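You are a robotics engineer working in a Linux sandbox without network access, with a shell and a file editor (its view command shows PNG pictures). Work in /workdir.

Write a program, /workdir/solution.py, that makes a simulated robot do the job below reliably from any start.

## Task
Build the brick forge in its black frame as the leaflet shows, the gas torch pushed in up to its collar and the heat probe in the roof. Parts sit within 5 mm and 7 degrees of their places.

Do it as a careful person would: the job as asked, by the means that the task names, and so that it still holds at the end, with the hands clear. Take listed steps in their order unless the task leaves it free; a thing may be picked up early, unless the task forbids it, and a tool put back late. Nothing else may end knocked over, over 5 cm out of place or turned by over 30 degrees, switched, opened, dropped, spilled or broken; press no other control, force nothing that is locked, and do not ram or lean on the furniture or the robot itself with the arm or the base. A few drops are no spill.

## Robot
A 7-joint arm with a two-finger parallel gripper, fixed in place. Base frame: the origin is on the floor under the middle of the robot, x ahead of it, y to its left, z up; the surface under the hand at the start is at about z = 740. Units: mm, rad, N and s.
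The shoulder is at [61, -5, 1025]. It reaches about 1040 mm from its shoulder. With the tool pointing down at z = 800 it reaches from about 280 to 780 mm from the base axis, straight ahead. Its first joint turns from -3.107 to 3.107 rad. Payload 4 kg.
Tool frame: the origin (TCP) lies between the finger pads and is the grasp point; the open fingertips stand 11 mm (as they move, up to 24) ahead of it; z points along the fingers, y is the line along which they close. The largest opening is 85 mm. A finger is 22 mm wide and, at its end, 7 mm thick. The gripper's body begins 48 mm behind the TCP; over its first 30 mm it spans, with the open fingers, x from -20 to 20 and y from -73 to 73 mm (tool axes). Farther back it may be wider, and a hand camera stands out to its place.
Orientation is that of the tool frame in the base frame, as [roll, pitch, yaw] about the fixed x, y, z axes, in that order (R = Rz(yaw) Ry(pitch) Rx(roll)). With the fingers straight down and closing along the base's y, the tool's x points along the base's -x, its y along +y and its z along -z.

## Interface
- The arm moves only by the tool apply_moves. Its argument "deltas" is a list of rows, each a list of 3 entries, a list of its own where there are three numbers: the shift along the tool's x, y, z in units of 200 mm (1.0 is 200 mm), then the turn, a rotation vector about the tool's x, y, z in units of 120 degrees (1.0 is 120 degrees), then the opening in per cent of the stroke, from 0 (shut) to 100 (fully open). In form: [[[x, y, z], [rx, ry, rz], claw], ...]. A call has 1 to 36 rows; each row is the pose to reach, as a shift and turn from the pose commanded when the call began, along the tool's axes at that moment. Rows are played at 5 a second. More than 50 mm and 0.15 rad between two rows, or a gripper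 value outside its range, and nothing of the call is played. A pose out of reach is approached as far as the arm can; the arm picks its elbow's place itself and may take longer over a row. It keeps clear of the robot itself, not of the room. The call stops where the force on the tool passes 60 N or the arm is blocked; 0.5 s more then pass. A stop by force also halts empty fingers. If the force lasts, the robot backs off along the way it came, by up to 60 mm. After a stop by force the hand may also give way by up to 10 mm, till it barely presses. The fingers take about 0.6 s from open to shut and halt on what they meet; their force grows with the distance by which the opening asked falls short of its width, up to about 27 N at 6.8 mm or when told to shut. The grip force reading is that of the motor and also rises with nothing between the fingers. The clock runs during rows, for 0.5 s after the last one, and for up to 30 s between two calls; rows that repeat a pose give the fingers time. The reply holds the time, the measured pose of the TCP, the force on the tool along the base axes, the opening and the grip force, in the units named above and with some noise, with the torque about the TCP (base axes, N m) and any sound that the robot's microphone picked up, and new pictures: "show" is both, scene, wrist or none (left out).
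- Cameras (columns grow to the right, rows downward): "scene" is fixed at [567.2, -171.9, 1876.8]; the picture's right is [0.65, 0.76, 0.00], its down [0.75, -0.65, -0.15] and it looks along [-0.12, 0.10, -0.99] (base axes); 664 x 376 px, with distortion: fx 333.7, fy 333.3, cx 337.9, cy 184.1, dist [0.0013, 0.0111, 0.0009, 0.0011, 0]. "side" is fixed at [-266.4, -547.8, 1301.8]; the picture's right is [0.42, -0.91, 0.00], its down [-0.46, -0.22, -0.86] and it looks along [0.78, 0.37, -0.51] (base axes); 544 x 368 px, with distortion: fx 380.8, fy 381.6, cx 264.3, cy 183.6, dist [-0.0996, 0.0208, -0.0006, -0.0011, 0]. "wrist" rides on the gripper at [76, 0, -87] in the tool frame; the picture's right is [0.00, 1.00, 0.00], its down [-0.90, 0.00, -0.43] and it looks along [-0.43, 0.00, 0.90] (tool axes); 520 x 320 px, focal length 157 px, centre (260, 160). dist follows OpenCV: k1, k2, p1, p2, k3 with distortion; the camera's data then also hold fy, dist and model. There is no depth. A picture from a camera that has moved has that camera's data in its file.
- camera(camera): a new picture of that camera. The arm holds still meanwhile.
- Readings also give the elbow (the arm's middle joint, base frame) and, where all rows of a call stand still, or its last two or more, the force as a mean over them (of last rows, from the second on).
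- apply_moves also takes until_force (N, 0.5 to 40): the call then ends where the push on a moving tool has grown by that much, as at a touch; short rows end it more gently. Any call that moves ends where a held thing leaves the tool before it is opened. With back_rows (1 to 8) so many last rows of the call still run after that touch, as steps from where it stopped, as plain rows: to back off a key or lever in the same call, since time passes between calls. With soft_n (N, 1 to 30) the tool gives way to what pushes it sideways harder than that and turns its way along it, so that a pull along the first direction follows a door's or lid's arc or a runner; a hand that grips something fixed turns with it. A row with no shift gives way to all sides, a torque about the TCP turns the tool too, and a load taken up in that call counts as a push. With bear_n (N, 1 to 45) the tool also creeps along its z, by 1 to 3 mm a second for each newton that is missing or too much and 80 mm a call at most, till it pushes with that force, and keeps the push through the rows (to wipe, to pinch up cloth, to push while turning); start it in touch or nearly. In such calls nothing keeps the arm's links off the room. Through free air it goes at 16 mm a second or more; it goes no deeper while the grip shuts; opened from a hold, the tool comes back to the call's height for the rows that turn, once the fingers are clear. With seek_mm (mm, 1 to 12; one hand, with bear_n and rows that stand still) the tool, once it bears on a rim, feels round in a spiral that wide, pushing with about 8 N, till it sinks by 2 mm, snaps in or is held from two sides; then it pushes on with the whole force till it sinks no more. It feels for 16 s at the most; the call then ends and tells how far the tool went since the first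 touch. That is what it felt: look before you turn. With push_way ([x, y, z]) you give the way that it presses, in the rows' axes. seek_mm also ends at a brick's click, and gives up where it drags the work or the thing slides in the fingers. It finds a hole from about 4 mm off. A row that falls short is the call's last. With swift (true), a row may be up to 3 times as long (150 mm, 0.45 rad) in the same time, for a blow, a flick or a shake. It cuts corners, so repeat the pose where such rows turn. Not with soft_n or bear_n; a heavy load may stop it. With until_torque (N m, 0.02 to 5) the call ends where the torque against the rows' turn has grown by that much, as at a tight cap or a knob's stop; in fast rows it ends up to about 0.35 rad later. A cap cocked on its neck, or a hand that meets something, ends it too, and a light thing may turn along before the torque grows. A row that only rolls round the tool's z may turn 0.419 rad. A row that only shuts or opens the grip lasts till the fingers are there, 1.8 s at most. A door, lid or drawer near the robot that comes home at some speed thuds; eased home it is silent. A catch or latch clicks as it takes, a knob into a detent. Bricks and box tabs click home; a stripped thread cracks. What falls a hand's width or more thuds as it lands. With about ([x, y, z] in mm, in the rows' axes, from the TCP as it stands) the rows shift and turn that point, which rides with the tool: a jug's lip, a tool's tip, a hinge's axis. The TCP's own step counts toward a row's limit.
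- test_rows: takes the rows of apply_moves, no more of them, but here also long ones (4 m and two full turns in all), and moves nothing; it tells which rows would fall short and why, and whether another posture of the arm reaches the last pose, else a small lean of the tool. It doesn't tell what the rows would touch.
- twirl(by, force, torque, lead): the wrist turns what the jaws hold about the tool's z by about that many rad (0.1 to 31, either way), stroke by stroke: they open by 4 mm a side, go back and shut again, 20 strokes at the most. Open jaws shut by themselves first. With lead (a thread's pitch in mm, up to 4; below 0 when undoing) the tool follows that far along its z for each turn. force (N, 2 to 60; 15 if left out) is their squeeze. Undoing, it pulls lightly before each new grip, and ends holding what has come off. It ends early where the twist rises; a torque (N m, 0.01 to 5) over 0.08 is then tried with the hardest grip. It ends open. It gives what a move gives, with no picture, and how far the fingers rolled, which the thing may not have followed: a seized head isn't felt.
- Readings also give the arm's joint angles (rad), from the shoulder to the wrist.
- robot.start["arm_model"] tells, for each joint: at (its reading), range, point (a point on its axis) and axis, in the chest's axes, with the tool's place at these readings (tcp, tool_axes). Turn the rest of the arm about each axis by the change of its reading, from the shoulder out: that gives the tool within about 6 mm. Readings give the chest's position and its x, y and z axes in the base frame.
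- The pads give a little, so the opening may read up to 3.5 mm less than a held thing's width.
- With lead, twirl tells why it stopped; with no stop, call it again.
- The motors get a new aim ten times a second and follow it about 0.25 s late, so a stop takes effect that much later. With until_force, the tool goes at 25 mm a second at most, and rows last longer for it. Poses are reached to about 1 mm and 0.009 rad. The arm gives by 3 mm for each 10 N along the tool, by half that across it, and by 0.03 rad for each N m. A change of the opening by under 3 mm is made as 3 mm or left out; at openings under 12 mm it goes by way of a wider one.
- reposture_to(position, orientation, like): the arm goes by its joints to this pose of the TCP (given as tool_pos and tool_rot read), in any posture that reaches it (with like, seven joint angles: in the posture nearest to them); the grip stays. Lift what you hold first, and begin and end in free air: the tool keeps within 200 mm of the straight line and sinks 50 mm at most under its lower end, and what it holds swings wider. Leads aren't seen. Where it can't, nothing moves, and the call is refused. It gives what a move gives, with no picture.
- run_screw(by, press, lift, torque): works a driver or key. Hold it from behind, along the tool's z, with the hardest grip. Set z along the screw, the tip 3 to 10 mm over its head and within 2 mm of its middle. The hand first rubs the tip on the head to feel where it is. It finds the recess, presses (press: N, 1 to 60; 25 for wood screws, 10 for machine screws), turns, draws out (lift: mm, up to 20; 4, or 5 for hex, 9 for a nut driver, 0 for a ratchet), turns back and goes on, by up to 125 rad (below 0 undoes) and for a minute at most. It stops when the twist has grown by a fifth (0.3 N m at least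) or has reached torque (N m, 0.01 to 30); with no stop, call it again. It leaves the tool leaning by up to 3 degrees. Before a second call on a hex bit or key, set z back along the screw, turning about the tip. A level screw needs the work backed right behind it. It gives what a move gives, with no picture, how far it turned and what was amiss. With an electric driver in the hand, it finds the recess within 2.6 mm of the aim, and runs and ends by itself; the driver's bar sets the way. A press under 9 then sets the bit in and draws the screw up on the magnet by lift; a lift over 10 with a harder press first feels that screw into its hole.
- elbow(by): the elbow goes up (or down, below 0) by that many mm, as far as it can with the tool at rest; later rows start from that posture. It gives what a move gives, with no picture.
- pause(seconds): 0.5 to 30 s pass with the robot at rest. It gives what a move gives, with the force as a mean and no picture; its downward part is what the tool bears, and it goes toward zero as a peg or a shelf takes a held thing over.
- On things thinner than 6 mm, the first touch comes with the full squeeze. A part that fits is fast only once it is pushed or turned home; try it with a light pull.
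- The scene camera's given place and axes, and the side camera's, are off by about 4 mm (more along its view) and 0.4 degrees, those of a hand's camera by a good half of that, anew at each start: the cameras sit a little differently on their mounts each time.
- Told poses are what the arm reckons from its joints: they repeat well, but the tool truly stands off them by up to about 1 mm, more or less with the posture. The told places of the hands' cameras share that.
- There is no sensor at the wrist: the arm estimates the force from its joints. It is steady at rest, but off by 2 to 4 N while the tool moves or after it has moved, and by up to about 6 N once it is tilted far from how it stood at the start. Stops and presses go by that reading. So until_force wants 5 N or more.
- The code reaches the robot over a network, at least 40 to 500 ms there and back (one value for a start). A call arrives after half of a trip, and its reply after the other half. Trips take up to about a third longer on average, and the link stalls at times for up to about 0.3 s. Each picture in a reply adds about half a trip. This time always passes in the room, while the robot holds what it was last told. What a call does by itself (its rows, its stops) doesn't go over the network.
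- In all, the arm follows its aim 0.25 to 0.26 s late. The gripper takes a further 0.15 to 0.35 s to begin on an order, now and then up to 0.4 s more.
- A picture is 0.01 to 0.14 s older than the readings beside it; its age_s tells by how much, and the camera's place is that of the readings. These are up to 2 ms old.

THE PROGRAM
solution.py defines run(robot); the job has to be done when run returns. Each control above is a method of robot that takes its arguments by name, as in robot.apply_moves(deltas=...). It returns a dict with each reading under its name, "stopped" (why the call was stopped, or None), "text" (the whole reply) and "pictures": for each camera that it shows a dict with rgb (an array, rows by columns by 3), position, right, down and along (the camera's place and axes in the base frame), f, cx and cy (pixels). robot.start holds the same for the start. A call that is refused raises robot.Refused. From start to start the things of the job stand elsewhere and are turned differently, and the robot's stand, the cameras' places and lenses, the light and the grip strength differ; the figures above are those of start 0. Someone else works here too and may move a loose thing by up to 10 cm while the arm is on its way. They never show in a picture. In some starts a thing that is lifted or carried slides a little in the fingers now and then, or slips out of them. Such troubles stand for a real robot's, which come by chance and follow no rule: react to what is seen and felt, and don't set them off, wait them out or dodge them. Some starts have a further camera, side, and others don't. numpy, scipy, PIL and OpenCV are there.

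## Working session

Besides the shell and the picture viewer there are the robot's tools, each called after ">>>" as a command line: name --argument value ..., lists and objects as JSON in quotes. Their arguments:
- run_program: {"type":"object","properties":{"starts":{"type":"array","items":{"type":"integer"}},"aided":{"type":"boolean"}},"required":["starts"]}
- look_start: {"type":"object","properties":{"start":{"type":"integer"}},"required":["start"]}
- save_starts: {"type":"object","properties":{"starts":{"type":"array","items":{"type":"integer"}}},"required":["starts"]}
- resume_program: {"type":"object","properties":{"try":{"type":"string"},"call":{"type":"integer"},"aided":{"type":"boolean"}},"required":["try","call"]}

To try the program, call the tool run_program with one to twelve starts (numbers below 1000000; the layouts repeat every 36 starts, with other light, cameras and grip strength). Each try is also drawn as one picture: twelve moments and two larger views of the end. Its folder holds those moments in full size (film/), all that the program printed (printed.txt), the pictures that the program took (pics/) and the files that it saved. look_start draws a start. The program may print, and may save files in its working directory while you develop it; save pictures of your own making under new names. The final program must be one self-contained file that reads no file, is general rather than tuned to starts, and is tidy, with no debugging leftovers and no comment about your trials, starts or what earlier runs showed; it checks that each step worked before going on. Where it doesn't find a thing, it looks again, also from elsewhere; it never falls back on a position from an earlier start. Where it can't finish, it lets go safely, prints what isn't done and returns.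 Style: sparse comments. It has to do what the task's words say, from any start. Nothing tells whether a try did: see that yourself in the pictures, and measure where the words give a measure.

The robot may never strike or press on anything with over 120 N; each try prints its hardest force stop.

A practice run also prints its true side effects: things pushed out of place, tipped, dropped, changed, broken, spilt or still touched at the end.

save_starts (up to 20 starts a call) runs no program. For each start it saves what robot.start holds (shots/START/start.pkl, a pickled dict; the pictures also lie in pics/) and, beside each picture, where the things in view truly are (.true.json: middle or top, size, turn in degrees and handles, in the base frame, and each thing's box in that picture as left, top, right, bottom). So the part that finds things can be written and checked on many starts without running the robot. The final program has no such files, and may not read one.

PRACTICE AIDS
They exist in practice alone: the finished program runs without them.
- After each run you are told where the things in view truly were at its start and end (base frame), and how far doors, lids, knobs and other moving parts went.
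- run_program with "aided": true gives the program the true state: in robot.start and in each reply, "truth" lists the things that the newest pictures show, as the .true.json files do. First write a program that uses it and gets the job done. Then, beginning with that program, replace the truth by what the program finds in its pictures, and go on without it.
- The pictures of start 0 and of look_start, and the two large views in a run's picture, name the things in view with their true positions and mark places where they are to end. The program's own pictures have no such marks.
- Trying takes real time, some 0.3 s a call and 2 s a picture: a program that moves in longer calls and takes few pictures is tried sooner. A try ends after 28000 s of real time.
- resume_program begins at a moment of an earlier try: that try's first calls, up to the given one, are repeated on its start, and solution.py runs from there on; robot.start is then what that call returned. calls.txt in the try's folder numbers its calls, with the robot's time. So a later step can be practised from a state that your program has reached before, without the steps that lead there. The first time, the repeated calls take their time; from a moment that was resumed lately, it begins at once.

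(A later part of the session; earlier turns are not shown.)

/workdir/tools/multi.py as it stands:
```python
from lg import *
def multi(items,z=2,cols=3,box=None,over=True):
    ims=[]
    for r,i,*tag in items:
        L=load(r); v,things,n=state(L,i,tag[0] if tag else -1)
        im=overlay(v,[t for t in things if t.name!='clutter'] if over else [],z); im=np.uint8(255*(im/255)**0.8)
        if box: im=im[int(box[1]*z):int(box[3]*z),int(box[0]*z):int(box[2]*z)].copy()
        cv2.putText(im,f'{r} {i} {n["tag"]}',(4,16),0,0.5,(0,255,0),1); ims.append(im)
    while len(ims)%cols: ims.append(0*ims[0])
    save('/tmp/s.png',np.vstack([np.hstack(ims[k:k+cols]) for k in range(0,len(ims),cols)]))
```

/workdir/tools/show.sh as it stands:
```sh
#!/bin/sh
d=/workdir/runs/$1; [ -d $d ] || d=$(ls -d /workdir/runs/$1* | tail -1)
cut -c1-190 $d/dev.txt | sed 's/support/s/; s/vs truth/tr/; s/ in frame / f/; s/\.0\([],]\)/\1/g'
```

View /tmp/s.png

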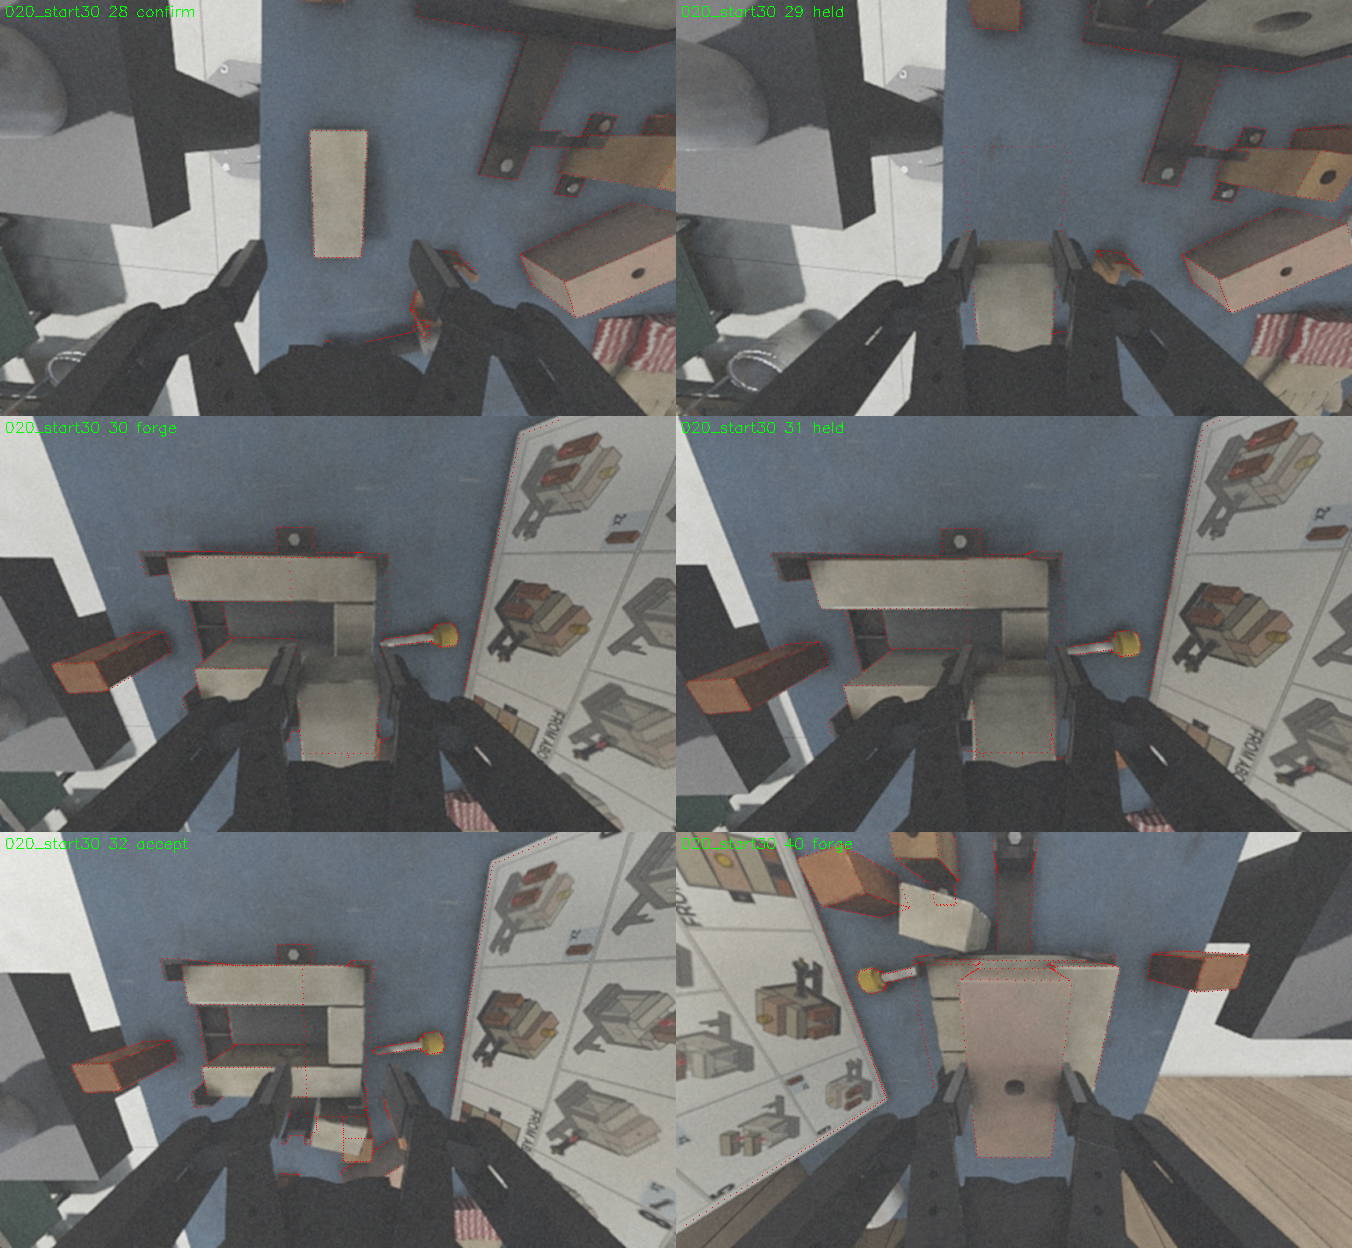

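```bash
cd /workdir && cat src/c_vision.py src/e_detect.py
```

```text
# ---------------------------------------------------------------- pictures

# Colours in full light and in shade against the table's: log brightness, log red/blue, log green.
PALETTE = {
    "table": ((0.12, 0.0, 0.0), (-0.6, -0.02, 0.0), 0.05),
    "sand": ((0.5, 0.42, 0.04), (-0.55, 0.28, 0.012), 0.04),
    "pink": ((0.45, 0.51, -0.014), (-0.5, 0.36, -0.028), 0.04),
    "red": ((0.1, 0.86, -0.03), (-0.65, 0.52, -0.045), 0.08),
    "slate": ((0.03, 0.21, 0.0), (-0.65, 0.17, -0.01), 0.035),
    "iron": ((-0.3, 0.27, -0.015), (-1.1, 0.2, -0.01), 0.06),
    "wood": ((0.15, 0.72, 0.04), (-0.6, 0.52, 0.01), 0.06),
    "steel": ((0.9, 0.23, 0.0), (0.17, 0.22, 0.0), 0.05),
    "brass": ((0.1, 0.8, 0.09), (-0.35, 0.55, 0.05), 0.11),
    "yellow": ((0.25, 1.15, 0.3), (-0.5, 0.7, 0.17), 0.16)}


class Camera:
    """What the pictures of one camera share: the correction of its place, in its own axes, and the table's colour."""

    def __init__(self):
        self.mount, self.table = np.zeros(6), np.zeros(3)

    def learn_table(self, views, P):
        """The table is the bluest thing about the points P."""
        tones = np.concatenate([t[ok] for t, ok in (v.sample(v.tone, P) for v in views)])
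        self.table = np.median(tones[tones[:, 1] <= np.percentile(tones[:, 1], 12)], 0)
        for _ in range(3):
            self.table = np.median(tones[np.linalg.norm((tones - self.table) * [0.25, 1, 1], axis=1) < 0.12], 0)


class View:
    def __init__(self, picture, camera, tool=None, opening=85.0):
        self.rgb = picture["rgb"].astype(np.float32)
        self.told = pose(picture["position"], np.column_stack([picture[k] for k in ("right", "down", "along")]))
        self.focal = np.array([picture["f"], picture.get("fy") or picture["f"]])
        self.centre = np.array([picture["cx"], picture["cy"]]) - 0.5
        self.dist = picture.get("dist")
        self.camera, self.tool, self.maps = camera, tool, {}
        self.blind = Boxes([], []) if tool is None else hand(round(opening), False).grown(1.0).at(tool)
        log = np.log(cv2.GaussianBlur(self.rgb, (0, 0), 0.6) + 2)
        self.tone = np.dstack([log.mean(2), log[..., 0] - log[..., 2], log[..., 1] - (log[..., 0] + log[..., 2]) / 2])
        self.open = self.uncovered(self.blind, np.ones(self.rgb.shape[:2], np.uint8))

    @property
    def T(self):
        return self.told @ pose(self.camera.mount[:3], rot(self.camera.mount[3:]))

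    def uncovered(self, boxes, mask):
        mask = mask.copy()
        for corners in boxes.corners():
            if (apply(inv(self.T), corners)[:, 2] > 0).any():
                uv = np.clip(self.project(corners)[0], -5000, 5000)
                cv2.fillConvexPoly(mask, cv2.convexHull(np.int32(uv + 0.5)), 0)
        return mask

    def depths(self, boxes):
        """For each pixel the distance to the nearest of the boxes."""
        depth, eye = np.full(self.open.shape, 1e4, np.float32), self.T[:3, 3]
        for k in range(len(boxes.c)):
            v, u = np.nonzero(self.uncovered(boxes.pick([k]), self.open) < self.open)
            rays = unit(np.column_stack([(np.column_stack([u, v]) - self.centre) / self.focal, np.ones(len(u))]))
            depth[v, u] = np.minimum(depth[v, u], boxes.pick([k]).entry(eye, apply(self.T, rays)))
        return depth

    def like(self, colour, lit=False):
        """For each pixel, from 0 to 1, how well it matches the colour; with lit, as on a face turned up."""
        if (colour, lit) not in self.maps:
            light, shade, tolerance = PALETTE[colour]
            scale = np.float32([0.09, tolerance, 0.3 * tolerance + 0.002])
            d = (self.tone - np.float32(self.camera.table + light)) / scale
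            way = np.float32(np.subtract(shade, light)) / scale
            d -= np.clip(d @ way / (way @ way), 0, 0.2 if lit else 1)[..., None] * way
            self.maps[colour, lit] = 1 / (1 + ((d * d).sum(2) / 6) ** 3)
        return self.maps[colour, lit]

    def project(self, P):
        """Pixels of the points, and which of them fall in the picture."""
        c = apply(inv(self.T), P)
        xy = c[..., :2] / np.maximum(c[..., 2:], 1.0)
        r2 = (xy ** 2).sum(-1, keepdims=True)
        if self.dist is not None:
            k1, k2, p1, p2, k3 = self.dist
            x, y = xy[..., :1], xy[..., 1:]
            xy = xy * (1 + r2 * (k1 + r2 * (k2 + r2 * k3))) + np.concatenate(
                [2 * p1 * x * y + p2 * (r2 + 2 * x * x), p1 * (r2 + 2 * y * y) + 2 * p2 * x * y], -1)
        uv = xy * self.focal + self.centre
        within = (uv > 2).all(-1) & (uv < np.array(self.rgb.shape[1::-1]) - 3).all(-1)
        return uv, within & (c[..., 2] > 20) & (r2[..., 0] < 4)

    def sample(self, image, P, mask=None):
        """The image's values where the points fall, and which of them the hand or the mask leaves in sight."""
        uv, within = self.project(P)
        u, v = np.moveaxis(np.where(within[..., None], uv + 0.5, 0).astype(int), -1, 0)
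        return image[v, u], within & ((self.open if mask is None else mask)[v, u] > 0)

    def seen(self, thing, others):
        """The thing's edge points in sight, with their directions and outward normals, in the base frame."""
        eye = self.T[:3, 3]
        P, D, N = thing.shape.contour(apply(inv(thing.T), eye), thing.T[2, :3])
        P, D, N = apply(thing.T, P), D @ thing.T[:3, :3].T, N @ thing.T[:3, :3].T
        keep = self.project(P)[1]
        keep[keep] = ~self.blind.hide(eye, P[keep])
        keep[keep] = ~others.hide(eye, P[keep])
        return P[keep], D[keep], N[keep]

    def edges_near(self, P, D, N, reach):
        """For each point the picture's best edge within reach pixels: offset, contrast and pixel normal."""
        uv = self.project(P)[0]
        along = unit(self.project(P + D)[0] - uv)
        across = along[:, ::-1] * [1, -1]
        across *= np.sign(((self.project(P + 0.5 * N)[0] - uv) * across).sum(1, keepdims=True))
        s = np.arange(-reach - 1, reach + 1.01, 0.5)
        line = 0
        for a in (-1.2, 0, 1.2):
            q = (uv[:, None] + across[:, None] * s[:, None] + a * along[:, None]).astype(np.float32)
            line = line + cv2.remap(self.rgb, q[..., 0], q[..., 1], cv2.INTER_CUBIC, borderMode=cv2.BORDER_REPLICATE)
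        step, level = line[:, 2:] - line[:, :-2], line.mean((1, 2))[:, None] + 30
        grey = step.mean(2, keepdims=True)
        g = np.sqrt(grey[..., 0] ** 2 + 3 * ((step - grey) ** 2).sum(2)) / level
        s = s[1:-1]
        peak = np.pad((g[:, 1:-1] >= g[:, :-2]) & (g[:, 1:-1] > g[:, 2:]), ((0, 0), (1, 1)))
        j = np.clip((peak * np.sqrt(g) * np.exp(-0.6 * (s / reach) ** 2)).argmax(1), 1, len(s) - 2)
        i = np.arange(len(j))
        a, b, c = g[i, j - 1], g[i, j], g[i, j + 1]
        offset = s[j] + 0.5 * np.clip((a - c) / (2 * (a - 2 * b + c) - 1e-9), -1, 1)
        return offset, b * peak[i, j], across

    def misfit(self, thing, others, about, reach):
        """The edge points' offsets in pixels, their weights, and how they change with the thing and the camera."""
        P, D, N = self.seen(thing, others)
        if len(P) < 4:
            return np.zeros((0, 12)), np.zeros(0), np.zeros(0)
        offset, contrast, across = self.edges_near(P, D, N, reach)
        uv = self.project(P)[0]
        g = np.column_stack([((self.project(P + 0.1 * e)[0] - uv) * across).sum(1) * 10 for e in np.eye(3)])
        eye, R = self.T[:3, 3], self.T[:3, :3]
        J = np.hstack([g, np.cross(P - about, g), -g @ R, -np.cross(P - eye, g) @ R])
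        return J, np.clip(contrast / 0.08 - 0.25, 0, 1) / (1 + (offset / (0.3 * reach)) ** 2), offset


def spread(shift, turn, axes=np.eye(3), lever=(0, 0, 0)):
    """The stiffness that ties a fit to its first guess, from the spreads expected along and about the axes.

    The lever leads from the thing's middle to the point whose shift is meant."""
    A = np.kron(np.eye(2), axes.T)
    A[:3, 3:] = axes.T @ np.cross(np.eye(3), lever).T
    return A.T @ np.diag(np.r_[np.broadcast_to(shift, 3), np.broadcast_to(turn, 3)] ** -2.0) @ A


STANDING = spread((30, 30, 0.02), (1e-4, 1e-4, 0.5))
FREE = spread(15.0, 0.2)
MOUNT = spread(2.5, 0.005)


def fit(groups, ties, views, scene=(), reaches=(5, 3, 2, 1.5, 1.5), calibrate=False):
    """Moves things or rigid lists of them, and with calibrate the camera, till their edges lie on those seen."""
    groups = [g if isinstance(g, list) else [g] for g in groups]
    everything = list(dict.fromkeys(itertools.chain(scene, *groups)))
    first = [g[0].T for g in groups]
    mount, n = views[0].camera.mount, 6 * len(groups)
    for reach in reaches:
        H, b = np.zeros((n + 6, n + 6)), np.zeros(n + 6)
        for k, group in enumerate(groups):
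            own = slice(6 * k, 6 * k + 6)
            index = np.r_[own, n:n + 6]
            for thing in group:
                others = Boxes.join(o.boxes for o in everything if o is not thing).grown(-0.3)
                for view in views:
                    J, w, offset = view.misfit(thing, others, group[0].at, reach)
                    H[np.ix_(index, index)] += (J.T * w) @ J
                    b[index] += (J.T * w) @ offset
            H[own, own] += ties[k]
            b[own] -= ties[k] @ np.r_[group[0].at - first[k][:3, 3], rotvec(group[0].T[:3, :3] @ first[k][:3, :3].T)]
        if calibrate:
            H[n:, n:] += MOUNT
            b[n:] -= MOUNT @ mount
            x = np.linalg.solve(H, b)
            mount += x[n:]
        else:
            x = np.linalg.solve(H[:n, :n], b[:n])
        for group, d in zip(groups, x.reshape(-1, 6)):
            about = group[0].at
            for thing in group:
                thing.T = shifted(turned(thing.T, d[3:], about), d[:3])


def edge_count(thing, views, scene):
    """How many of the thing's edge points lie on an edge in the pictures, and how many are in sight."""
    others = Boxes.join(o.boxes for o in scene if o is not thing).grown(-0.3)
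    good = total = 0
    for view in views:
        P, D, N = view.seen(thing, others)
        if len(P):
            offset, contrast, _ = view.edges_near(P, D, N, 2.5)
            good += ((np.abs(offset) < 1) & (contrast > 0.035)).sum()
            total += len(P)
    return good, total


def support(thing, views, scene):
    good, total = edge_count(thing, views, scene)
    return good / max(total + 5, 30)


# ---------------------------------------------------------------- finding things

CELL = 3.0
CUBE = np.array(list(itertools.product((-1, 0, 1), repeat=3)))


def grid(T, half):
    x, y = np.meshgrid(*(np.arange(-int(h / CELL), int(h / CELL) + 1) * CELL for h in half), indexing="ij")
    return apply(T, np.dstack([x, y, 0 * x]))


def face_points(half):
    """Points spread over the faces of a box, their normals, and the share of its surface that each stands for."""
    rows = []
    for k, sign in itertools.product(range(3), (-1, 1)):
        counts = [1 if j == k else 3 + int(h / 30) for j, h in enumerate(half)]
        for p in itertools.product(*((2 * np.arange(n) + 1.0) / n - 1 for n in counts)):
            normal = np.eye(3)[k] * sign
            rows.append([*(p + normal) * half, *normal, 1 / half[k] / np.prod(counts)])
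    rows = np.array(rows)
    return rows[:, :3], rows[:, 3:6], rows[:, 6] / rows[:, 6].sum()


def find_table(views):
    """The table top's pose, x away from the robot, and its half sizes."""
    P = grid(flat(300, 0, 0), (900, 1200))[::2, ::2]
    votes = sum(ok * (v - 0.3) for v, ok in (view.sample(view.like("table"), P) for view in views))
    mask = cv2.morphologyEx(np.uint8(votes > 0.2), cv2.MORPH_OPEN, np.ones((3, 3)))
    count, labels, stats, _ = cv2.connectedComponentsWithStats(mask)
    if count < 2:
        raise Trouble("no table in sight")
    area = stats[1:, cv2.CC_STAT_AREA]
    top = P[np.isin(labels, 1 + np.nonzero(area > 0.1 * area.max())[0])]
    centre, size, angle = cv2.minAreaRect(np.float32(top[:, :2]))
    yaw = np.radians(angle) + (size[0] > size[1]) * np.pi / 2
    return flat(*centre, yaw + np.pi * (np.dot(heading(yaw)[:2], centre) < 0)), np.sort(size) / 2


class Finder:
    """Finds things on a patch of the table in several views, leaving out what known things explain."""

    def __init__(self, views, T, half, known):
        self.views, self.T, self.half, self.P = views, T, half, grid(T, half)
        self.known, self.masks, self.pixels = [], [v.open for v in views], {}
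        self.taken = np.pad(np.zeros(np.array(self.P.shape[:2]) - 8, bool), 4, constant_values=True)
        for thing in known:
            self.add(thing)

    def add(self, thing):
        self.known.append(thing)
        for k, view in enumerate(self.views):
            rest = view.uncovered(thing.boxes.grown(1.5), self.masks[k])
            if thing.shape.colour:
                unlike = cv2.dilate(view.like(thing.shape.colour), np.ones((2, 2))) < 0.15
                rest |= self.masks[k] & unlike
            self.masks[k] = rest
        near = np.linalg.norm(self.P[..., :2] - thing.at[:2], axis=2) < 260
        self.taken[near] |= thing.boxes.distance(self.P[near] + 3 * EZ) == 0
        return thing

    def layer(self, k, image, z):
        if (k, z) not in self.pixels:
            uv, within = self.views[k].project(self.P + z * EZ)
            self.pixels[k, z] = np.float32(np.where(within[..., None], uv, -9))
        uv = self.pixels[k, z]
        return cv2.remap(image, uv, None, cv2.INTER_LINEAR), cv2.remap(self.masks[k], uv, None, cv2.INTER_NEAREST) > 0

    def columns(self, colour, top, levels=(), lit=True):
        """From 0 to 1, where the views agree on the colour at the top height and at all lower levels."""
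        total = weight = 0
        for k, view in enumerate(self.views):
            value, counts = self.layer(k, view.like(colour, lit), top)
            for z in levels:
                lower, ok = self.layer(k, np.maximum(view.like(colour), 0.6 - view.like("table")), z)
                value = np.where(ok, np.minimum(value, lower), value)
            w = counts * (1.6 - value)
            total, weight = total + w * value, weight + w
        return np.float32(total / (weight + 0.1))

    def match(self, image, boxes, turns=(0, np.pi), count=1, rim=0.8):
        """The best places for the boxes' footprint on the image, as (score, pose)."""
        reach = np.linalg.norm(boxes.corners()[..., :2], axis=2).max() + 9
        K = grid(np.eye(4), (reach, reach))
        d = boxes.grown(-1.5).distance(K + 2 * EZ).reshape(K.shape[:2])
        inside, ring = np.clip(1 - d / 3, 0, 1), (d > 3) & (d < 10)
        kernel = np.float32(inside / inside.sum() - rim * ring / ring.sum())
        best, angle = np.full(image.shape, -1, np.float32), np.zeros(image.shape)
        for yaw in np.arange(*turns, min(0.13, 5.5 / reach)):
            M = cv2.getRotationMatrix2D((len(K) // 2,) * 2, np.degrees(yaw), 1)
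            score = cv2.filter2D(image, -1, cv2.warpAffine(kernel, M, kernel.shape), borderType=cv2.BORDER_CONSTANT)
            angle[score > best] = yaw
            best = np.maximum(best, score)
        found = []
        for _ in range(count):
            i = np.unravel_index(best.argmax(), best.shape)
            found.append((best[i], pose(self.P[i], self.T[:3, :3] @ rot(EZ * angle[i]))))
            best[np.linalg.norm(self.P - self.P[i], axis=2) < 0.6 * reach] = -1
        return found

    def settle(self, thing, tie=STANDING, reaches=(3, 2, 1.5)):
        fit([thing], [tie], self.views, self.known, reaches)
        return support(thing, self.views, self.known)

    def fixture(self, shape, footprint, top, levels=(), turns=(0, np.pi), colour=None):
        image = self.columns(colour or shape.colour, top, levels, lit=False) * ~self.taken
        score, T = self.match(image, footprint, turns)[0]
        if score < 0.15:
            return None
        thing = Thing(shape, T)
        self.settle(thing, spread((4, 4, 0.02), (1e-4, 1e-4, 0.05)))
        return self.add(thing)

    def candidates(self, shape, rest, count):
        height = 2 * rest[2, 3]
        image = self.columns(shape.colour, height - 1, (2, height / 2)) * ~self.taken
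        found = [(score, Thing(shape, T @ rest)) for score, T in self.match(image, shape.boxes.at(rest), count=count)]
        found = [(score, self.settle(thing), thing) for score, thing in found if score > 0.3]
        return [(score + 0.5 * edges, edges, thing) for score, edges, thing in found]

    def missing(self, shape):
        return PARTS[shape] - sum(t.shape is shape for t in self.known)

    def bricks(self, shape, attitudes=3, sure=0.0):
        """The missing bricks that rest on the table, upright or, with more attitudes, on any face."""
        options, found = [], []
        for rest in shape.rests[:attitudes]:
            if sum(score > 1.0 for score, _, _ in options) < self.missing(shape):
                options += self.candidates(shape, rest, self.missing(shape) + 1)
        for score, edges, thing in sorted(options, key=lambda o: -o[0]):
            if score > 0.78 and edges > sure and self.missing(shape) and self.room_for(thing):
                found.append(self.add(thing))
        return found

    def anywhere(self, shape):
        if not shape.is_round:
            return self.tumbled(shape) or self.bricks(shape)
        return self.turned_part(shape)

    def evidence(self, colour):
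        """For each view and pixel: how well a side fits there, how well a top does, and how far known things are."""
        solid, images = Boxes.join(t.boxes for t in self.known), []
        for view, mask in zip(self.views, self.masks):
            like, lit = view.like(colour), view.like(colour, True)
            side, top = np.where(mask, [1.6 * like - 1, 0.7 * lit + 1.1 * like - 1], [like - 1, 0.5 * lit + 0.6 * like - 1])
            images.append(np.dstack([side, top, view.depths(solid)]))
        return images

    def weigh(self, images, P):
        """For each view the evidence for a side and a top at the points, and the way to the camera."""
        for view, image in zip(self.views, images):
            values, ok = view.sample(image, P)
            ray = view.T[:3, 3] - P
            far = np.linalg.norm(ray, axis=-1)
            ok &= far < values[..., 2] + 1
            yield values[..., 0] * ok, values[..., 1] * ok, ray / far[..., None]

    def tumbled(self, shape):
        """A brick in any attitude: random steps fit its faces to its colour, from where the views agree on that."""
        images, rng, half = self.evidence(shape.colour), np.random.default_rng(0), shape.boxes.h[0]
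        lattice = self.P[::3, ::3, None] + np.arange(5, 190, 3 * CELL)[:, None] * EZ
        agreed = ndimage.gaussian_filter(sum(np.maximum(side, top) for side, top, _ in self.weigh(images, lattice)), 1.2)
        centres = []
        for _ in range(3):
            peak = lattice.reshape(-1, 3)[agreed.argmax()]
            agreed[np.linalg.norm(lattice - peak, axis=-1) < 60] = -np.inf
            centres += [peak] * 16
        Q, N, area = face_points(half)
        c, R = np.array(centres), Rotation.from_quat(rng.normal(size=(len(centres), 4))).as_matrix()
        for size in np.geomspace(1, 0.05, 40):
            d = rng.normal(size=(16, len(c), 6)) * size * (np.arange(16) > 0)[:, None, None]
            turns = Rotation.from_rotvec((d[..., 3:] * 0.006 * (half + 25)).reshape(-1, 3)).as_matrix()
            c, R = c + 13 * d[..., :3], R @ turns.reshape(16, -1, 3, 3)
            P, normals = c[..., None, :] + Q @ R.swapaxes(2, 3), N @ R.swapaxes(2, 3)
            up = np.clip((normals[..., 2] - 0.5) / 0.3, 0, 1)
            scores = sum((side + up * (top - side)) * np.maximum((normals * ray).sum(-1), 0)
                         for side, top, ray in self.weigh(images, P))
            scores = (scores - np.maximum(TABLE - P[..., 2], 0)) @ area
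            chains = np.argsort(-scores.max(0))[:int(10 + 50 * size)]
            c, R = (x[scores.argmax(0)[chains], chains] for x in (c, R))
        return self.best_of([Thing(shape, pose(*start)) for start in zip(c, R)])

    def best_of(self, things):
        """Fits each of the guesses to the edges, and gives the best if it is good enough."""
        tries = [(self.settle(t, FREE, (4, 3, 2, 1.5, 1.5)) + 0.3 * agreement(t, self.views, self.known), t) for t in things]
        score, thing = max((t for t in tries if self.room_for(t[1])), key=lambda t: t[0], default=(0, None))
        return [self.add(thing)] if score > 0.92 else []

    def room_for(self, thing):
        """Whether the thing can lie there: over the table, in nothing else, and not in mid-air."""
        gap = thing.boxes.gap(Boxes.join(t.boxes for t in self.known))
        over = (np.abs(apply(inv(self.T), thing.at)[:2]) < self.half).all()
        return over and gap > -5 and (gap < 5 or thing.boxes.corners()[..., 2].min() < TABLE + 60)

    def marks(self, shape, centres, ways):
        """How well the colours along a turned shape match the views, for each of its centres and ways."""
        total = 0
        for colour, xs, side, weight in shape.marks:
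            P = centres[:, None] + ways[:, None] * np.array(xs)[:, None]
            if side:
                beside = side * unit(np.cross(EZ, ways))[:, None]
                P = np.concatenate([P + beside, P - beside], 1)
            seen = [v.sample(v.like(colour), P, mask) for v, mask in zip(self.views, self.masks)]
            value, count = sum((v * ok).sum(1) for v, ok in seen), sum(ok.sum(1) for _, ok in seen)
            total = total + weight * (value + 0.2 * len(xs)) / (count + 0.5 * len(xs))
        return total

    def turned_part(self, shape):
        """The torch or the probe, in any attitude: first its bright end, then the way it points."""
        colour, xs = shape.marks[0][:2]
        disc = Boxes([0, 0, 0], [11, 11, 9])
        inner = cv2.erode(np.ones(self.taken.shape, np.uint8), np.ones((21, 21)), borderValue=0)
        ends = [(score, T[:3, 3] + z * EZ) for z in (13, 20, 28, 36, 45, 56, 70, 85, 108, 140, 162)
                for score, T in self.match(self.columns(colour, z, lit=False) * inner, disc, (0, 0.1), 4, 1.6)]
        ways = np.array([heading(a) * np.cos(b) + EZ * np.sin(b) for a in np.arange(0, 6.28, 0.07)
                         for b in (*np.arange(-0.6, 0.61, 0.1), -1.0, -1.5)])
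        x, r = shape.profile.T
        tries = []
        for _, p in sorted(ends, key=lambda e: -e[0])[:16]:
            centres = p - ways * np.mean(xs)
            above = (centres[:, 2:] + ways[:, 2:] * x - np.sqrt(1 - ways[:, 2:] ** 2) * r).min(1) > TABLE - 7
            if above.any():
                scores = self.marks(shape, centres[above], ways[above])
                way = ways[above][scores.argmax()]
                T = facing(p - way * np.mean(xs), np.cross(way, np.cross(EZ, way)), way)
                tries.append((scores.max(), Thing(shape, T)))
        tries = [(score, self.settle(thing, spread(5.0, 0.1)), thing)
                 for score, thing in sorted(tries, key=lambda t: -t[0])[:3] if score > 0.45]
        tries = [(score + edges, thing) for score, edges, thing in tries if edges > 0.45]
        score, thing = max(tries, key=lambda t: t[0], default=(0, None))
        return [self.add(thing)] if score > 1.15 else []

    def cradle(self, torch):
        """The torch's stand; a torch that lies level and high beside the frame hides it."""
        if torch and abs(torch.at[2] - TABLE - CRADLED) < 7 and abs(torch.T[2, 0]) < 0.1:
            thing = Thing(CRADLE, flat(*apply(torch.T, 2 * EX)[:2], azimuth(torch.T[:3, 0]) + np.pi / 2))
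            if self.room_for(thing):
                return self.add(thing)
        return self.fixture(CRADLE, CRADLE.boxes, 8)

    def leftovers(self):
        """Whatever else lies on the table, as rough boxes."""
        total = weight = 0
        for k, view in enumerate(self.views):
            for z in (2, 13):
                value, ok = self.layer(k, view.like("table"), z)
                total, weight = total + value * ok, weight + ok
        mask = np.uint8((total < 0.12 * weight) & (weight >= 3) & ~self.taken)
        count, labels = cv2.connectedComponents(cv2.morphologyEx(mask, cv2.MORPH_OPEN, np.ones((8, 8))))
        found = []
        for k in range(1, count):
            centre, size, angle = cv2.minAreaRect(np.float32(self.P[labels == k][:, :2]))
            white = self.columns("steel", 13, lit=False)[labels == k].mean() > 0.4
            height = 70 if white else 36
            shape = Shape("clutter", Boxes([0, 0, height / 2], [size[0] / 2 + 2, size[1] / 2 + 2, height / 2]))
            found.append(Thing(shape, flat(*centre, np.radians(angle))))
        return found


def hole_signs(thing, axis, radius, views, scene):
    """How unlike their surroundings the middles of the two faces across the axis look, times a weight; that weight."""
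    others = Boxes.join(t.boxes for t in scene if t is not thing)
    circle = np.roll([(0, np.cos(a), np.sin(a)) for a in np.arange(12) * np.pi / 6], axis, 1)
    total = np.zeros(2)
    for view in views:
        eye = apply(inv(thing.T), view.T[:3, 3])
        face = np.eye(3)[axis] * np.sign(eye) * thing.shape.boxes.h[0]
        weight = unit(eye - face)[axis] * np.sign(eye[axis]) - 0.1
        P = apply(thing.T, face + np.concatenate([circle * r for r in (0.3 * radius, 0.6 * radius, radius + 9)]))
        tone, ok = view.sample(view.tone, P)
        if weight > 0 and ok.all() and not others.hide(view.T[:3, 3], P).any():
            total += weight * np.array([np.abs(tone[:24] - np.median(tone[24:], 0))[:, :2].sum(1).mean(), 1])
    return total


def note_holes(thing, views, scene):
    """Gathers the signs of a wall's hole, and rolls the square roof brick so that its z axis follows its hole."""
    if thing.shape is WALL:
        thing.hole = thing.hole + hole_signs(thing, 1, 13.5, views, scene)
    elif thing.shape is CROWN:
        x, z = (hole_signs(thing, axis, 6, views, scene) for axis in (0, 2))
        if (x[0] - 0.1 * x[1]) - (z[0] - 0.1 * z[1]) > 0.02:
            thing.T = thing.T @ pose(R=rot(EY * np.pi / 2))


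def stays(thing, views, scene):
    """Whether the views show the thing where it was."""
    twin, others = Thing(thing.shape, thing.T), [t for t in scene if t is not thing]
    fit([twin], [spread(1.0, 0.01)], views, others, (2, 1.5))
    return support(twin, views, others) + 0.3 * agreement(twin, views, others) > 0.88


def agreement(thing, views, scene):
    """The share of the thing's inside in sight that has its colours."""
    if not thing.shape.is_round:
        marks = [(thing.shape.colour, CUBE * (thing.shape.boxes.h[0] - 4))]
    else:
        marks = [(colour, np.outer(xs, EX)) for colour, xs, side, _ in thing.shape.marks if not side]
    others = Boxes.join(t.boxes for t in scene if t is not thing)
    good = total = 0
    for view, (colour, P) in itertools.product(views, marks):
        P = apply(thing.T, P)
        value, ok = view.sample(np.maximum(view.like(colour), 0.6 - view.like("table")), P)
        ok &= ~others.hide(view.T[:3, 3], P)
        good, total = good + value[ok].sum(), total + ok.sum()
    return good / (total + 0.5)


def track_held(thing, pads, view, scene):
    """Fits a held thing anew; tells whether it could be made out. The pads' x axis points down, z is their normal.

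    Sliding down is the likeliest change, swivelling and sliding sideways need more of the picture to speak for them."""
    guess = thing.T

    def trial(down, aside=0, angle=0, play=(0.6, 0.4, 0.03), reaches=()):
        thing.T = pads @ pose((down, aside, 0), rot(EZ * angle)) @ inv(pads) @ guess
        tie = spread((*play[:2], 0.4), (0.005, 0.005, play[2]), pads[:3, :3], pads[:3, 3] - thing.at)
        fit([thing], [tie], [view], scene, reaches)
        good, total = edge_count(thing, [view], scene)
        D = inv(pads) @ thing.T @ inv(guess) @ pads
        change = np.array([*D[:2, 3], rotvec(D[:3, :3])[2]]) / (1.5, 1.0, 0.04)
        return (good - 1.5 * (total - good)) / 4 - np.log(1 + change ** 2) @ (0.8, 1.5, 1.5), good / (total + 3), thing.T

    slides = sorted(range(-3, 20), key=lambda down: -trial(down)[0])[:2]
    tries = [trial(down, reaches=(3, 2, 1.5, 1.5)) for down in {0, *slides}]
    tries += [trial(slides[0], play=(3, 3, 0.1), reaches=(6, 4, 2, 1.5))]
    offsets = ((0, 0), (9, 0), (18, 0), (0, 9), (0, -9), (0, 24), (0, -24))
    for angle, offset in itertools.product((0, 0.15, -0.15, 0.35, -0.35), offsets):
        if max(tries, key=lambda t: t[0])[1] < 0.75:
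            tries.append(trial(*offset, angle, (6, 6, 0.2), (12, 8, 5, 3, 2, 1.5)))
    _, share, T = max(tries, key=lambda t: t[0])
    thing.T = T if share > 0.5 else guess
    return share > 0.5


def strange_spots(view, about, world):
    """Where the view shows, near the point, something on the table that no known thing explains."""
    P = grid(flat(*about[:2], 0), (135, 135))
    mask = view.uncovered(Boxes.join(t.boxes for t in world.things).grown(6), view.open)
    value, ok = view.sample(view.like("table"), P, mask)
    ok &= (np.abs(apply(inv(world.table), P)[..., :2]) < world.half - 20).all(2)
    odd = cv2.morphologyEx(np.uint8(ok & (value < 0.1)), cv2.MORPH_OPEN, np.ones((4, 4)))
    count, labels, stats, _ = cv2.connectedComponentsWithStats(odd)
    return [P[labels == k].mean(0) for k in range(1, count) if stats[k, cv2.CC_STAT_AREA] > 50]
```

```bash
cd /workdir/tools && ./show.sh 020_start16 | head -6;  ./show.sh 020_start16 | grep -A32 "MOVE heat probe"; python3 -c "
from multi import *
multi([('020_start16',51,'pre-confirm'),('020_start16',51),('020_start16',52),('020_start16',53),('020_start16',54),('020_start16',55)],3,3,(185,100,335,270))
"
```

```text
  ANYWHERE heat probe ('[305,94,758]', '[0.11,0,0.99]', np.float64(0.84), 'tr [2.8,0.9,8.4] tilt 82')
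  ANYWHERE gas torch ('[446,-163,776]', '[0.04,-0,1]', np.float64(0.8), 'tr [1,1.6,-0.4] tilt 0')
STOCK True 11 ['leafl', 'probe', 'torch', 'clutt', 'clutt'] holes [0.47,1.29] [0.04,1] crown [[0.01,0.57],[2.16,2.26]]
FRAME [475.4,160.9,740] 0.03 moved [-0.5,-0.1,-0] mount [-0.9,0.9,0.2,-0.5,4.5,-1.3]
STOCK True 11 ['leafl', 'probe', 'torch', 'clutt', 'clutt'] holes [0.47,2.57] [0.04,2.44] crown [[0.02,1.05],[2.75,2.89]]
MOVE hearth slab -> hearth slab cost 0.9 width 55.0 open 81 G [0,0,17] z [0,-0,-1] real 70
MOVE heat probe -> heat probe cost 4.0 width 28 open 54 G [-47,-0,16] z [0.04,0.69,-0.72] real 420
  #51 confirm heat probe [301,97.1,758.2] moved [-3.8,3.2,-0.1] s 0.62 colour 0.68 tr [-1,4.1,8.2] tilt 82
  #52 held heat probe shift [2,0.1,-0.5] turn [0,-82,0] s 0.76 tr [-0.7,5.6,4.4] tilt 82 f[-175.3,-63.5,116.4]
  #53 held heat probe shift [0.6,0.1,1.7] turn [-0,-73,-0] s 0.81 tr [-1.3,2.8,-3.7] tilt 9 f[0.2,-0.3,206.2]
  #53 forge [0.27,-0.05,0] -0.9
   t401 play 5 jaws 0/28.0 [9] off [-0.5,0.5,62] [3,0,6] F [1,-1,1] stopped in row 3: the force on the tool changed by as much a 
  #54 held heat probe shift [-0,0.4,-0] turn [-0,-8,0] s 0.86 tr [-1.4,2.3,-3] tilt 5 f[-0.2,1.3,188.9]
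  #55 held heat probe shift [0.1,0.1,0.1] turn [-0,-4,0] s 0.86 tr [-1.1,2.7,-3.1] tilt 5 f[0.1,0.6,203.9]
  #55 forge [0.09,-0.06,-0.01] -0.9
   t407 play 5 jaws 0/28.0 [9] off [-0.5,0.1,62.1] [-7,6,-7] F [1,-2,2] stopped in row 2: the force on the tool changed by as much a 
  #56 held heat probe shift [-0.7,0.2,0.7] turn [-0,-8,0] s 0.86 tr [-0.1,2.3,-1.9] tilt 5 f[-1,-2.7,190.1]
  #57 held heat probe shift [0.3,0.1,0.1] turn [-0,-7,0] s 0.86 tr [-0.8,1.7,-2.5] tilt 4 f[0.3,-2.3,204.5]
  #57 forge [0.26,0.01,0] -0.7
  #58 held heat probe shift [-0.1,-0.2,0.1] turn [0,-3,-0] s 0.78 tr [-0.1,1.8,-2.2] tilt 2 f[-0.3,4.8,126.8]
  #58 ERROR heat probe mean [0.3,3.8,-1.2] max [0.4,4.2,1.2] tr [-0.1,1.8,-2.2] tilt 2
  #59 ERROR heat probe mean [1,0.5,-0] max [1.1,0.5,0] tr [0.6,-2.6,-0] tilt 0
MOVE door brick -> left door cost 1.0 width 40.0 open 66 G [7,0,43] z [-0.11,-0.05,-0.99] real 482
  #60 confirm door brick [282.1,190.4,781] moved [-0.6,0.1,0] s 0.86 colour 0.89 tr [0.1,0.4,-0] tilt 0
  #61 held door brick shift [-0,-0,0] turn [2,4,-1] s 0.82 tr [0.6,0.3,-0.1] tilt 1 f[-194.6,28.8,140.9]
  #62 held door brick shift [0.2,-0.2,1.2] turn [2,1,-1] s 0.92 tr [-0.3,0,0.6] tilt 1 f[-103.6,41.7,85.6]
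  #62 forge [-0.32,-0.08,-0.02] 0.9
   t454 play 4 jaws 0/40.0 [9] off [-1,-0.2,14.7] [-3,-2,0] F [-2,-2,-1] stopped in row 3: the force on the tool changed by as much a 
  #63 held door brick shift [0.1,-0.1,-0.1] turn [1,2,-0] s 0.91 tr [-0.5,0.7,0.5] tilt 1 f[-97.4,40.6,68.5]
  #63 ERROR left door mean [-0.4,0.1,13.5] max [0.6,0.3,13.6] tr [-0.5,0.7,0.5] tilt 1
  #64 held door brick shift [-0.2,0.2,-0.4] turn [-0,-5,-0] s 0.90 tr [-0.6,0.4,0.2] tilt 1 f[-102.5,41.3,84.2]
  #64 forge [-0.28,-0.02,-0.02] 1.4
   t460 play 4 jaws 0/40.0 [9] off [-0.7,0.8,2.2] [-3,4,-2] F [-3,0,-0] stopped in row 4: the force on the tool changed by as much a 
  #65 held door brick shift [0.6,0,-0.7] turn [1,4,-0] s 0.89 tr [-0.1,-0,0.3] tilt 1 f[-96.7,40,55.4]
  #65 ERROR left door mean [0.3,-0.5,0.4] max [0.4,0.6,0.5] tr [-0.1,-0,0.3] tilt 1
  #66 ERROR left door mean [0.1,-0.1,0.1] max [0.2,0.2,0.2] tr [-0.3,0.3,0.1] tilt 0
MOVE door brick -> right door cost 1.0 width 40.0 open 66 G [-7,0,43] z [-0.07,0.1,-0.99] real 530
  #67 confirm door brick [384.8,309.8,781] moved [-0.3,-0.1,0] s 0.95 colour 0.98 tr [-0.2,0.8,-0] tilt 0
  #68 held door brick shift [0,-0,0.1] turn [-4,-4,-0] s 0.88 tr [-0.1,0.9,-0.7] tilt 1 f[-89.7,149.9,141.3]
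```

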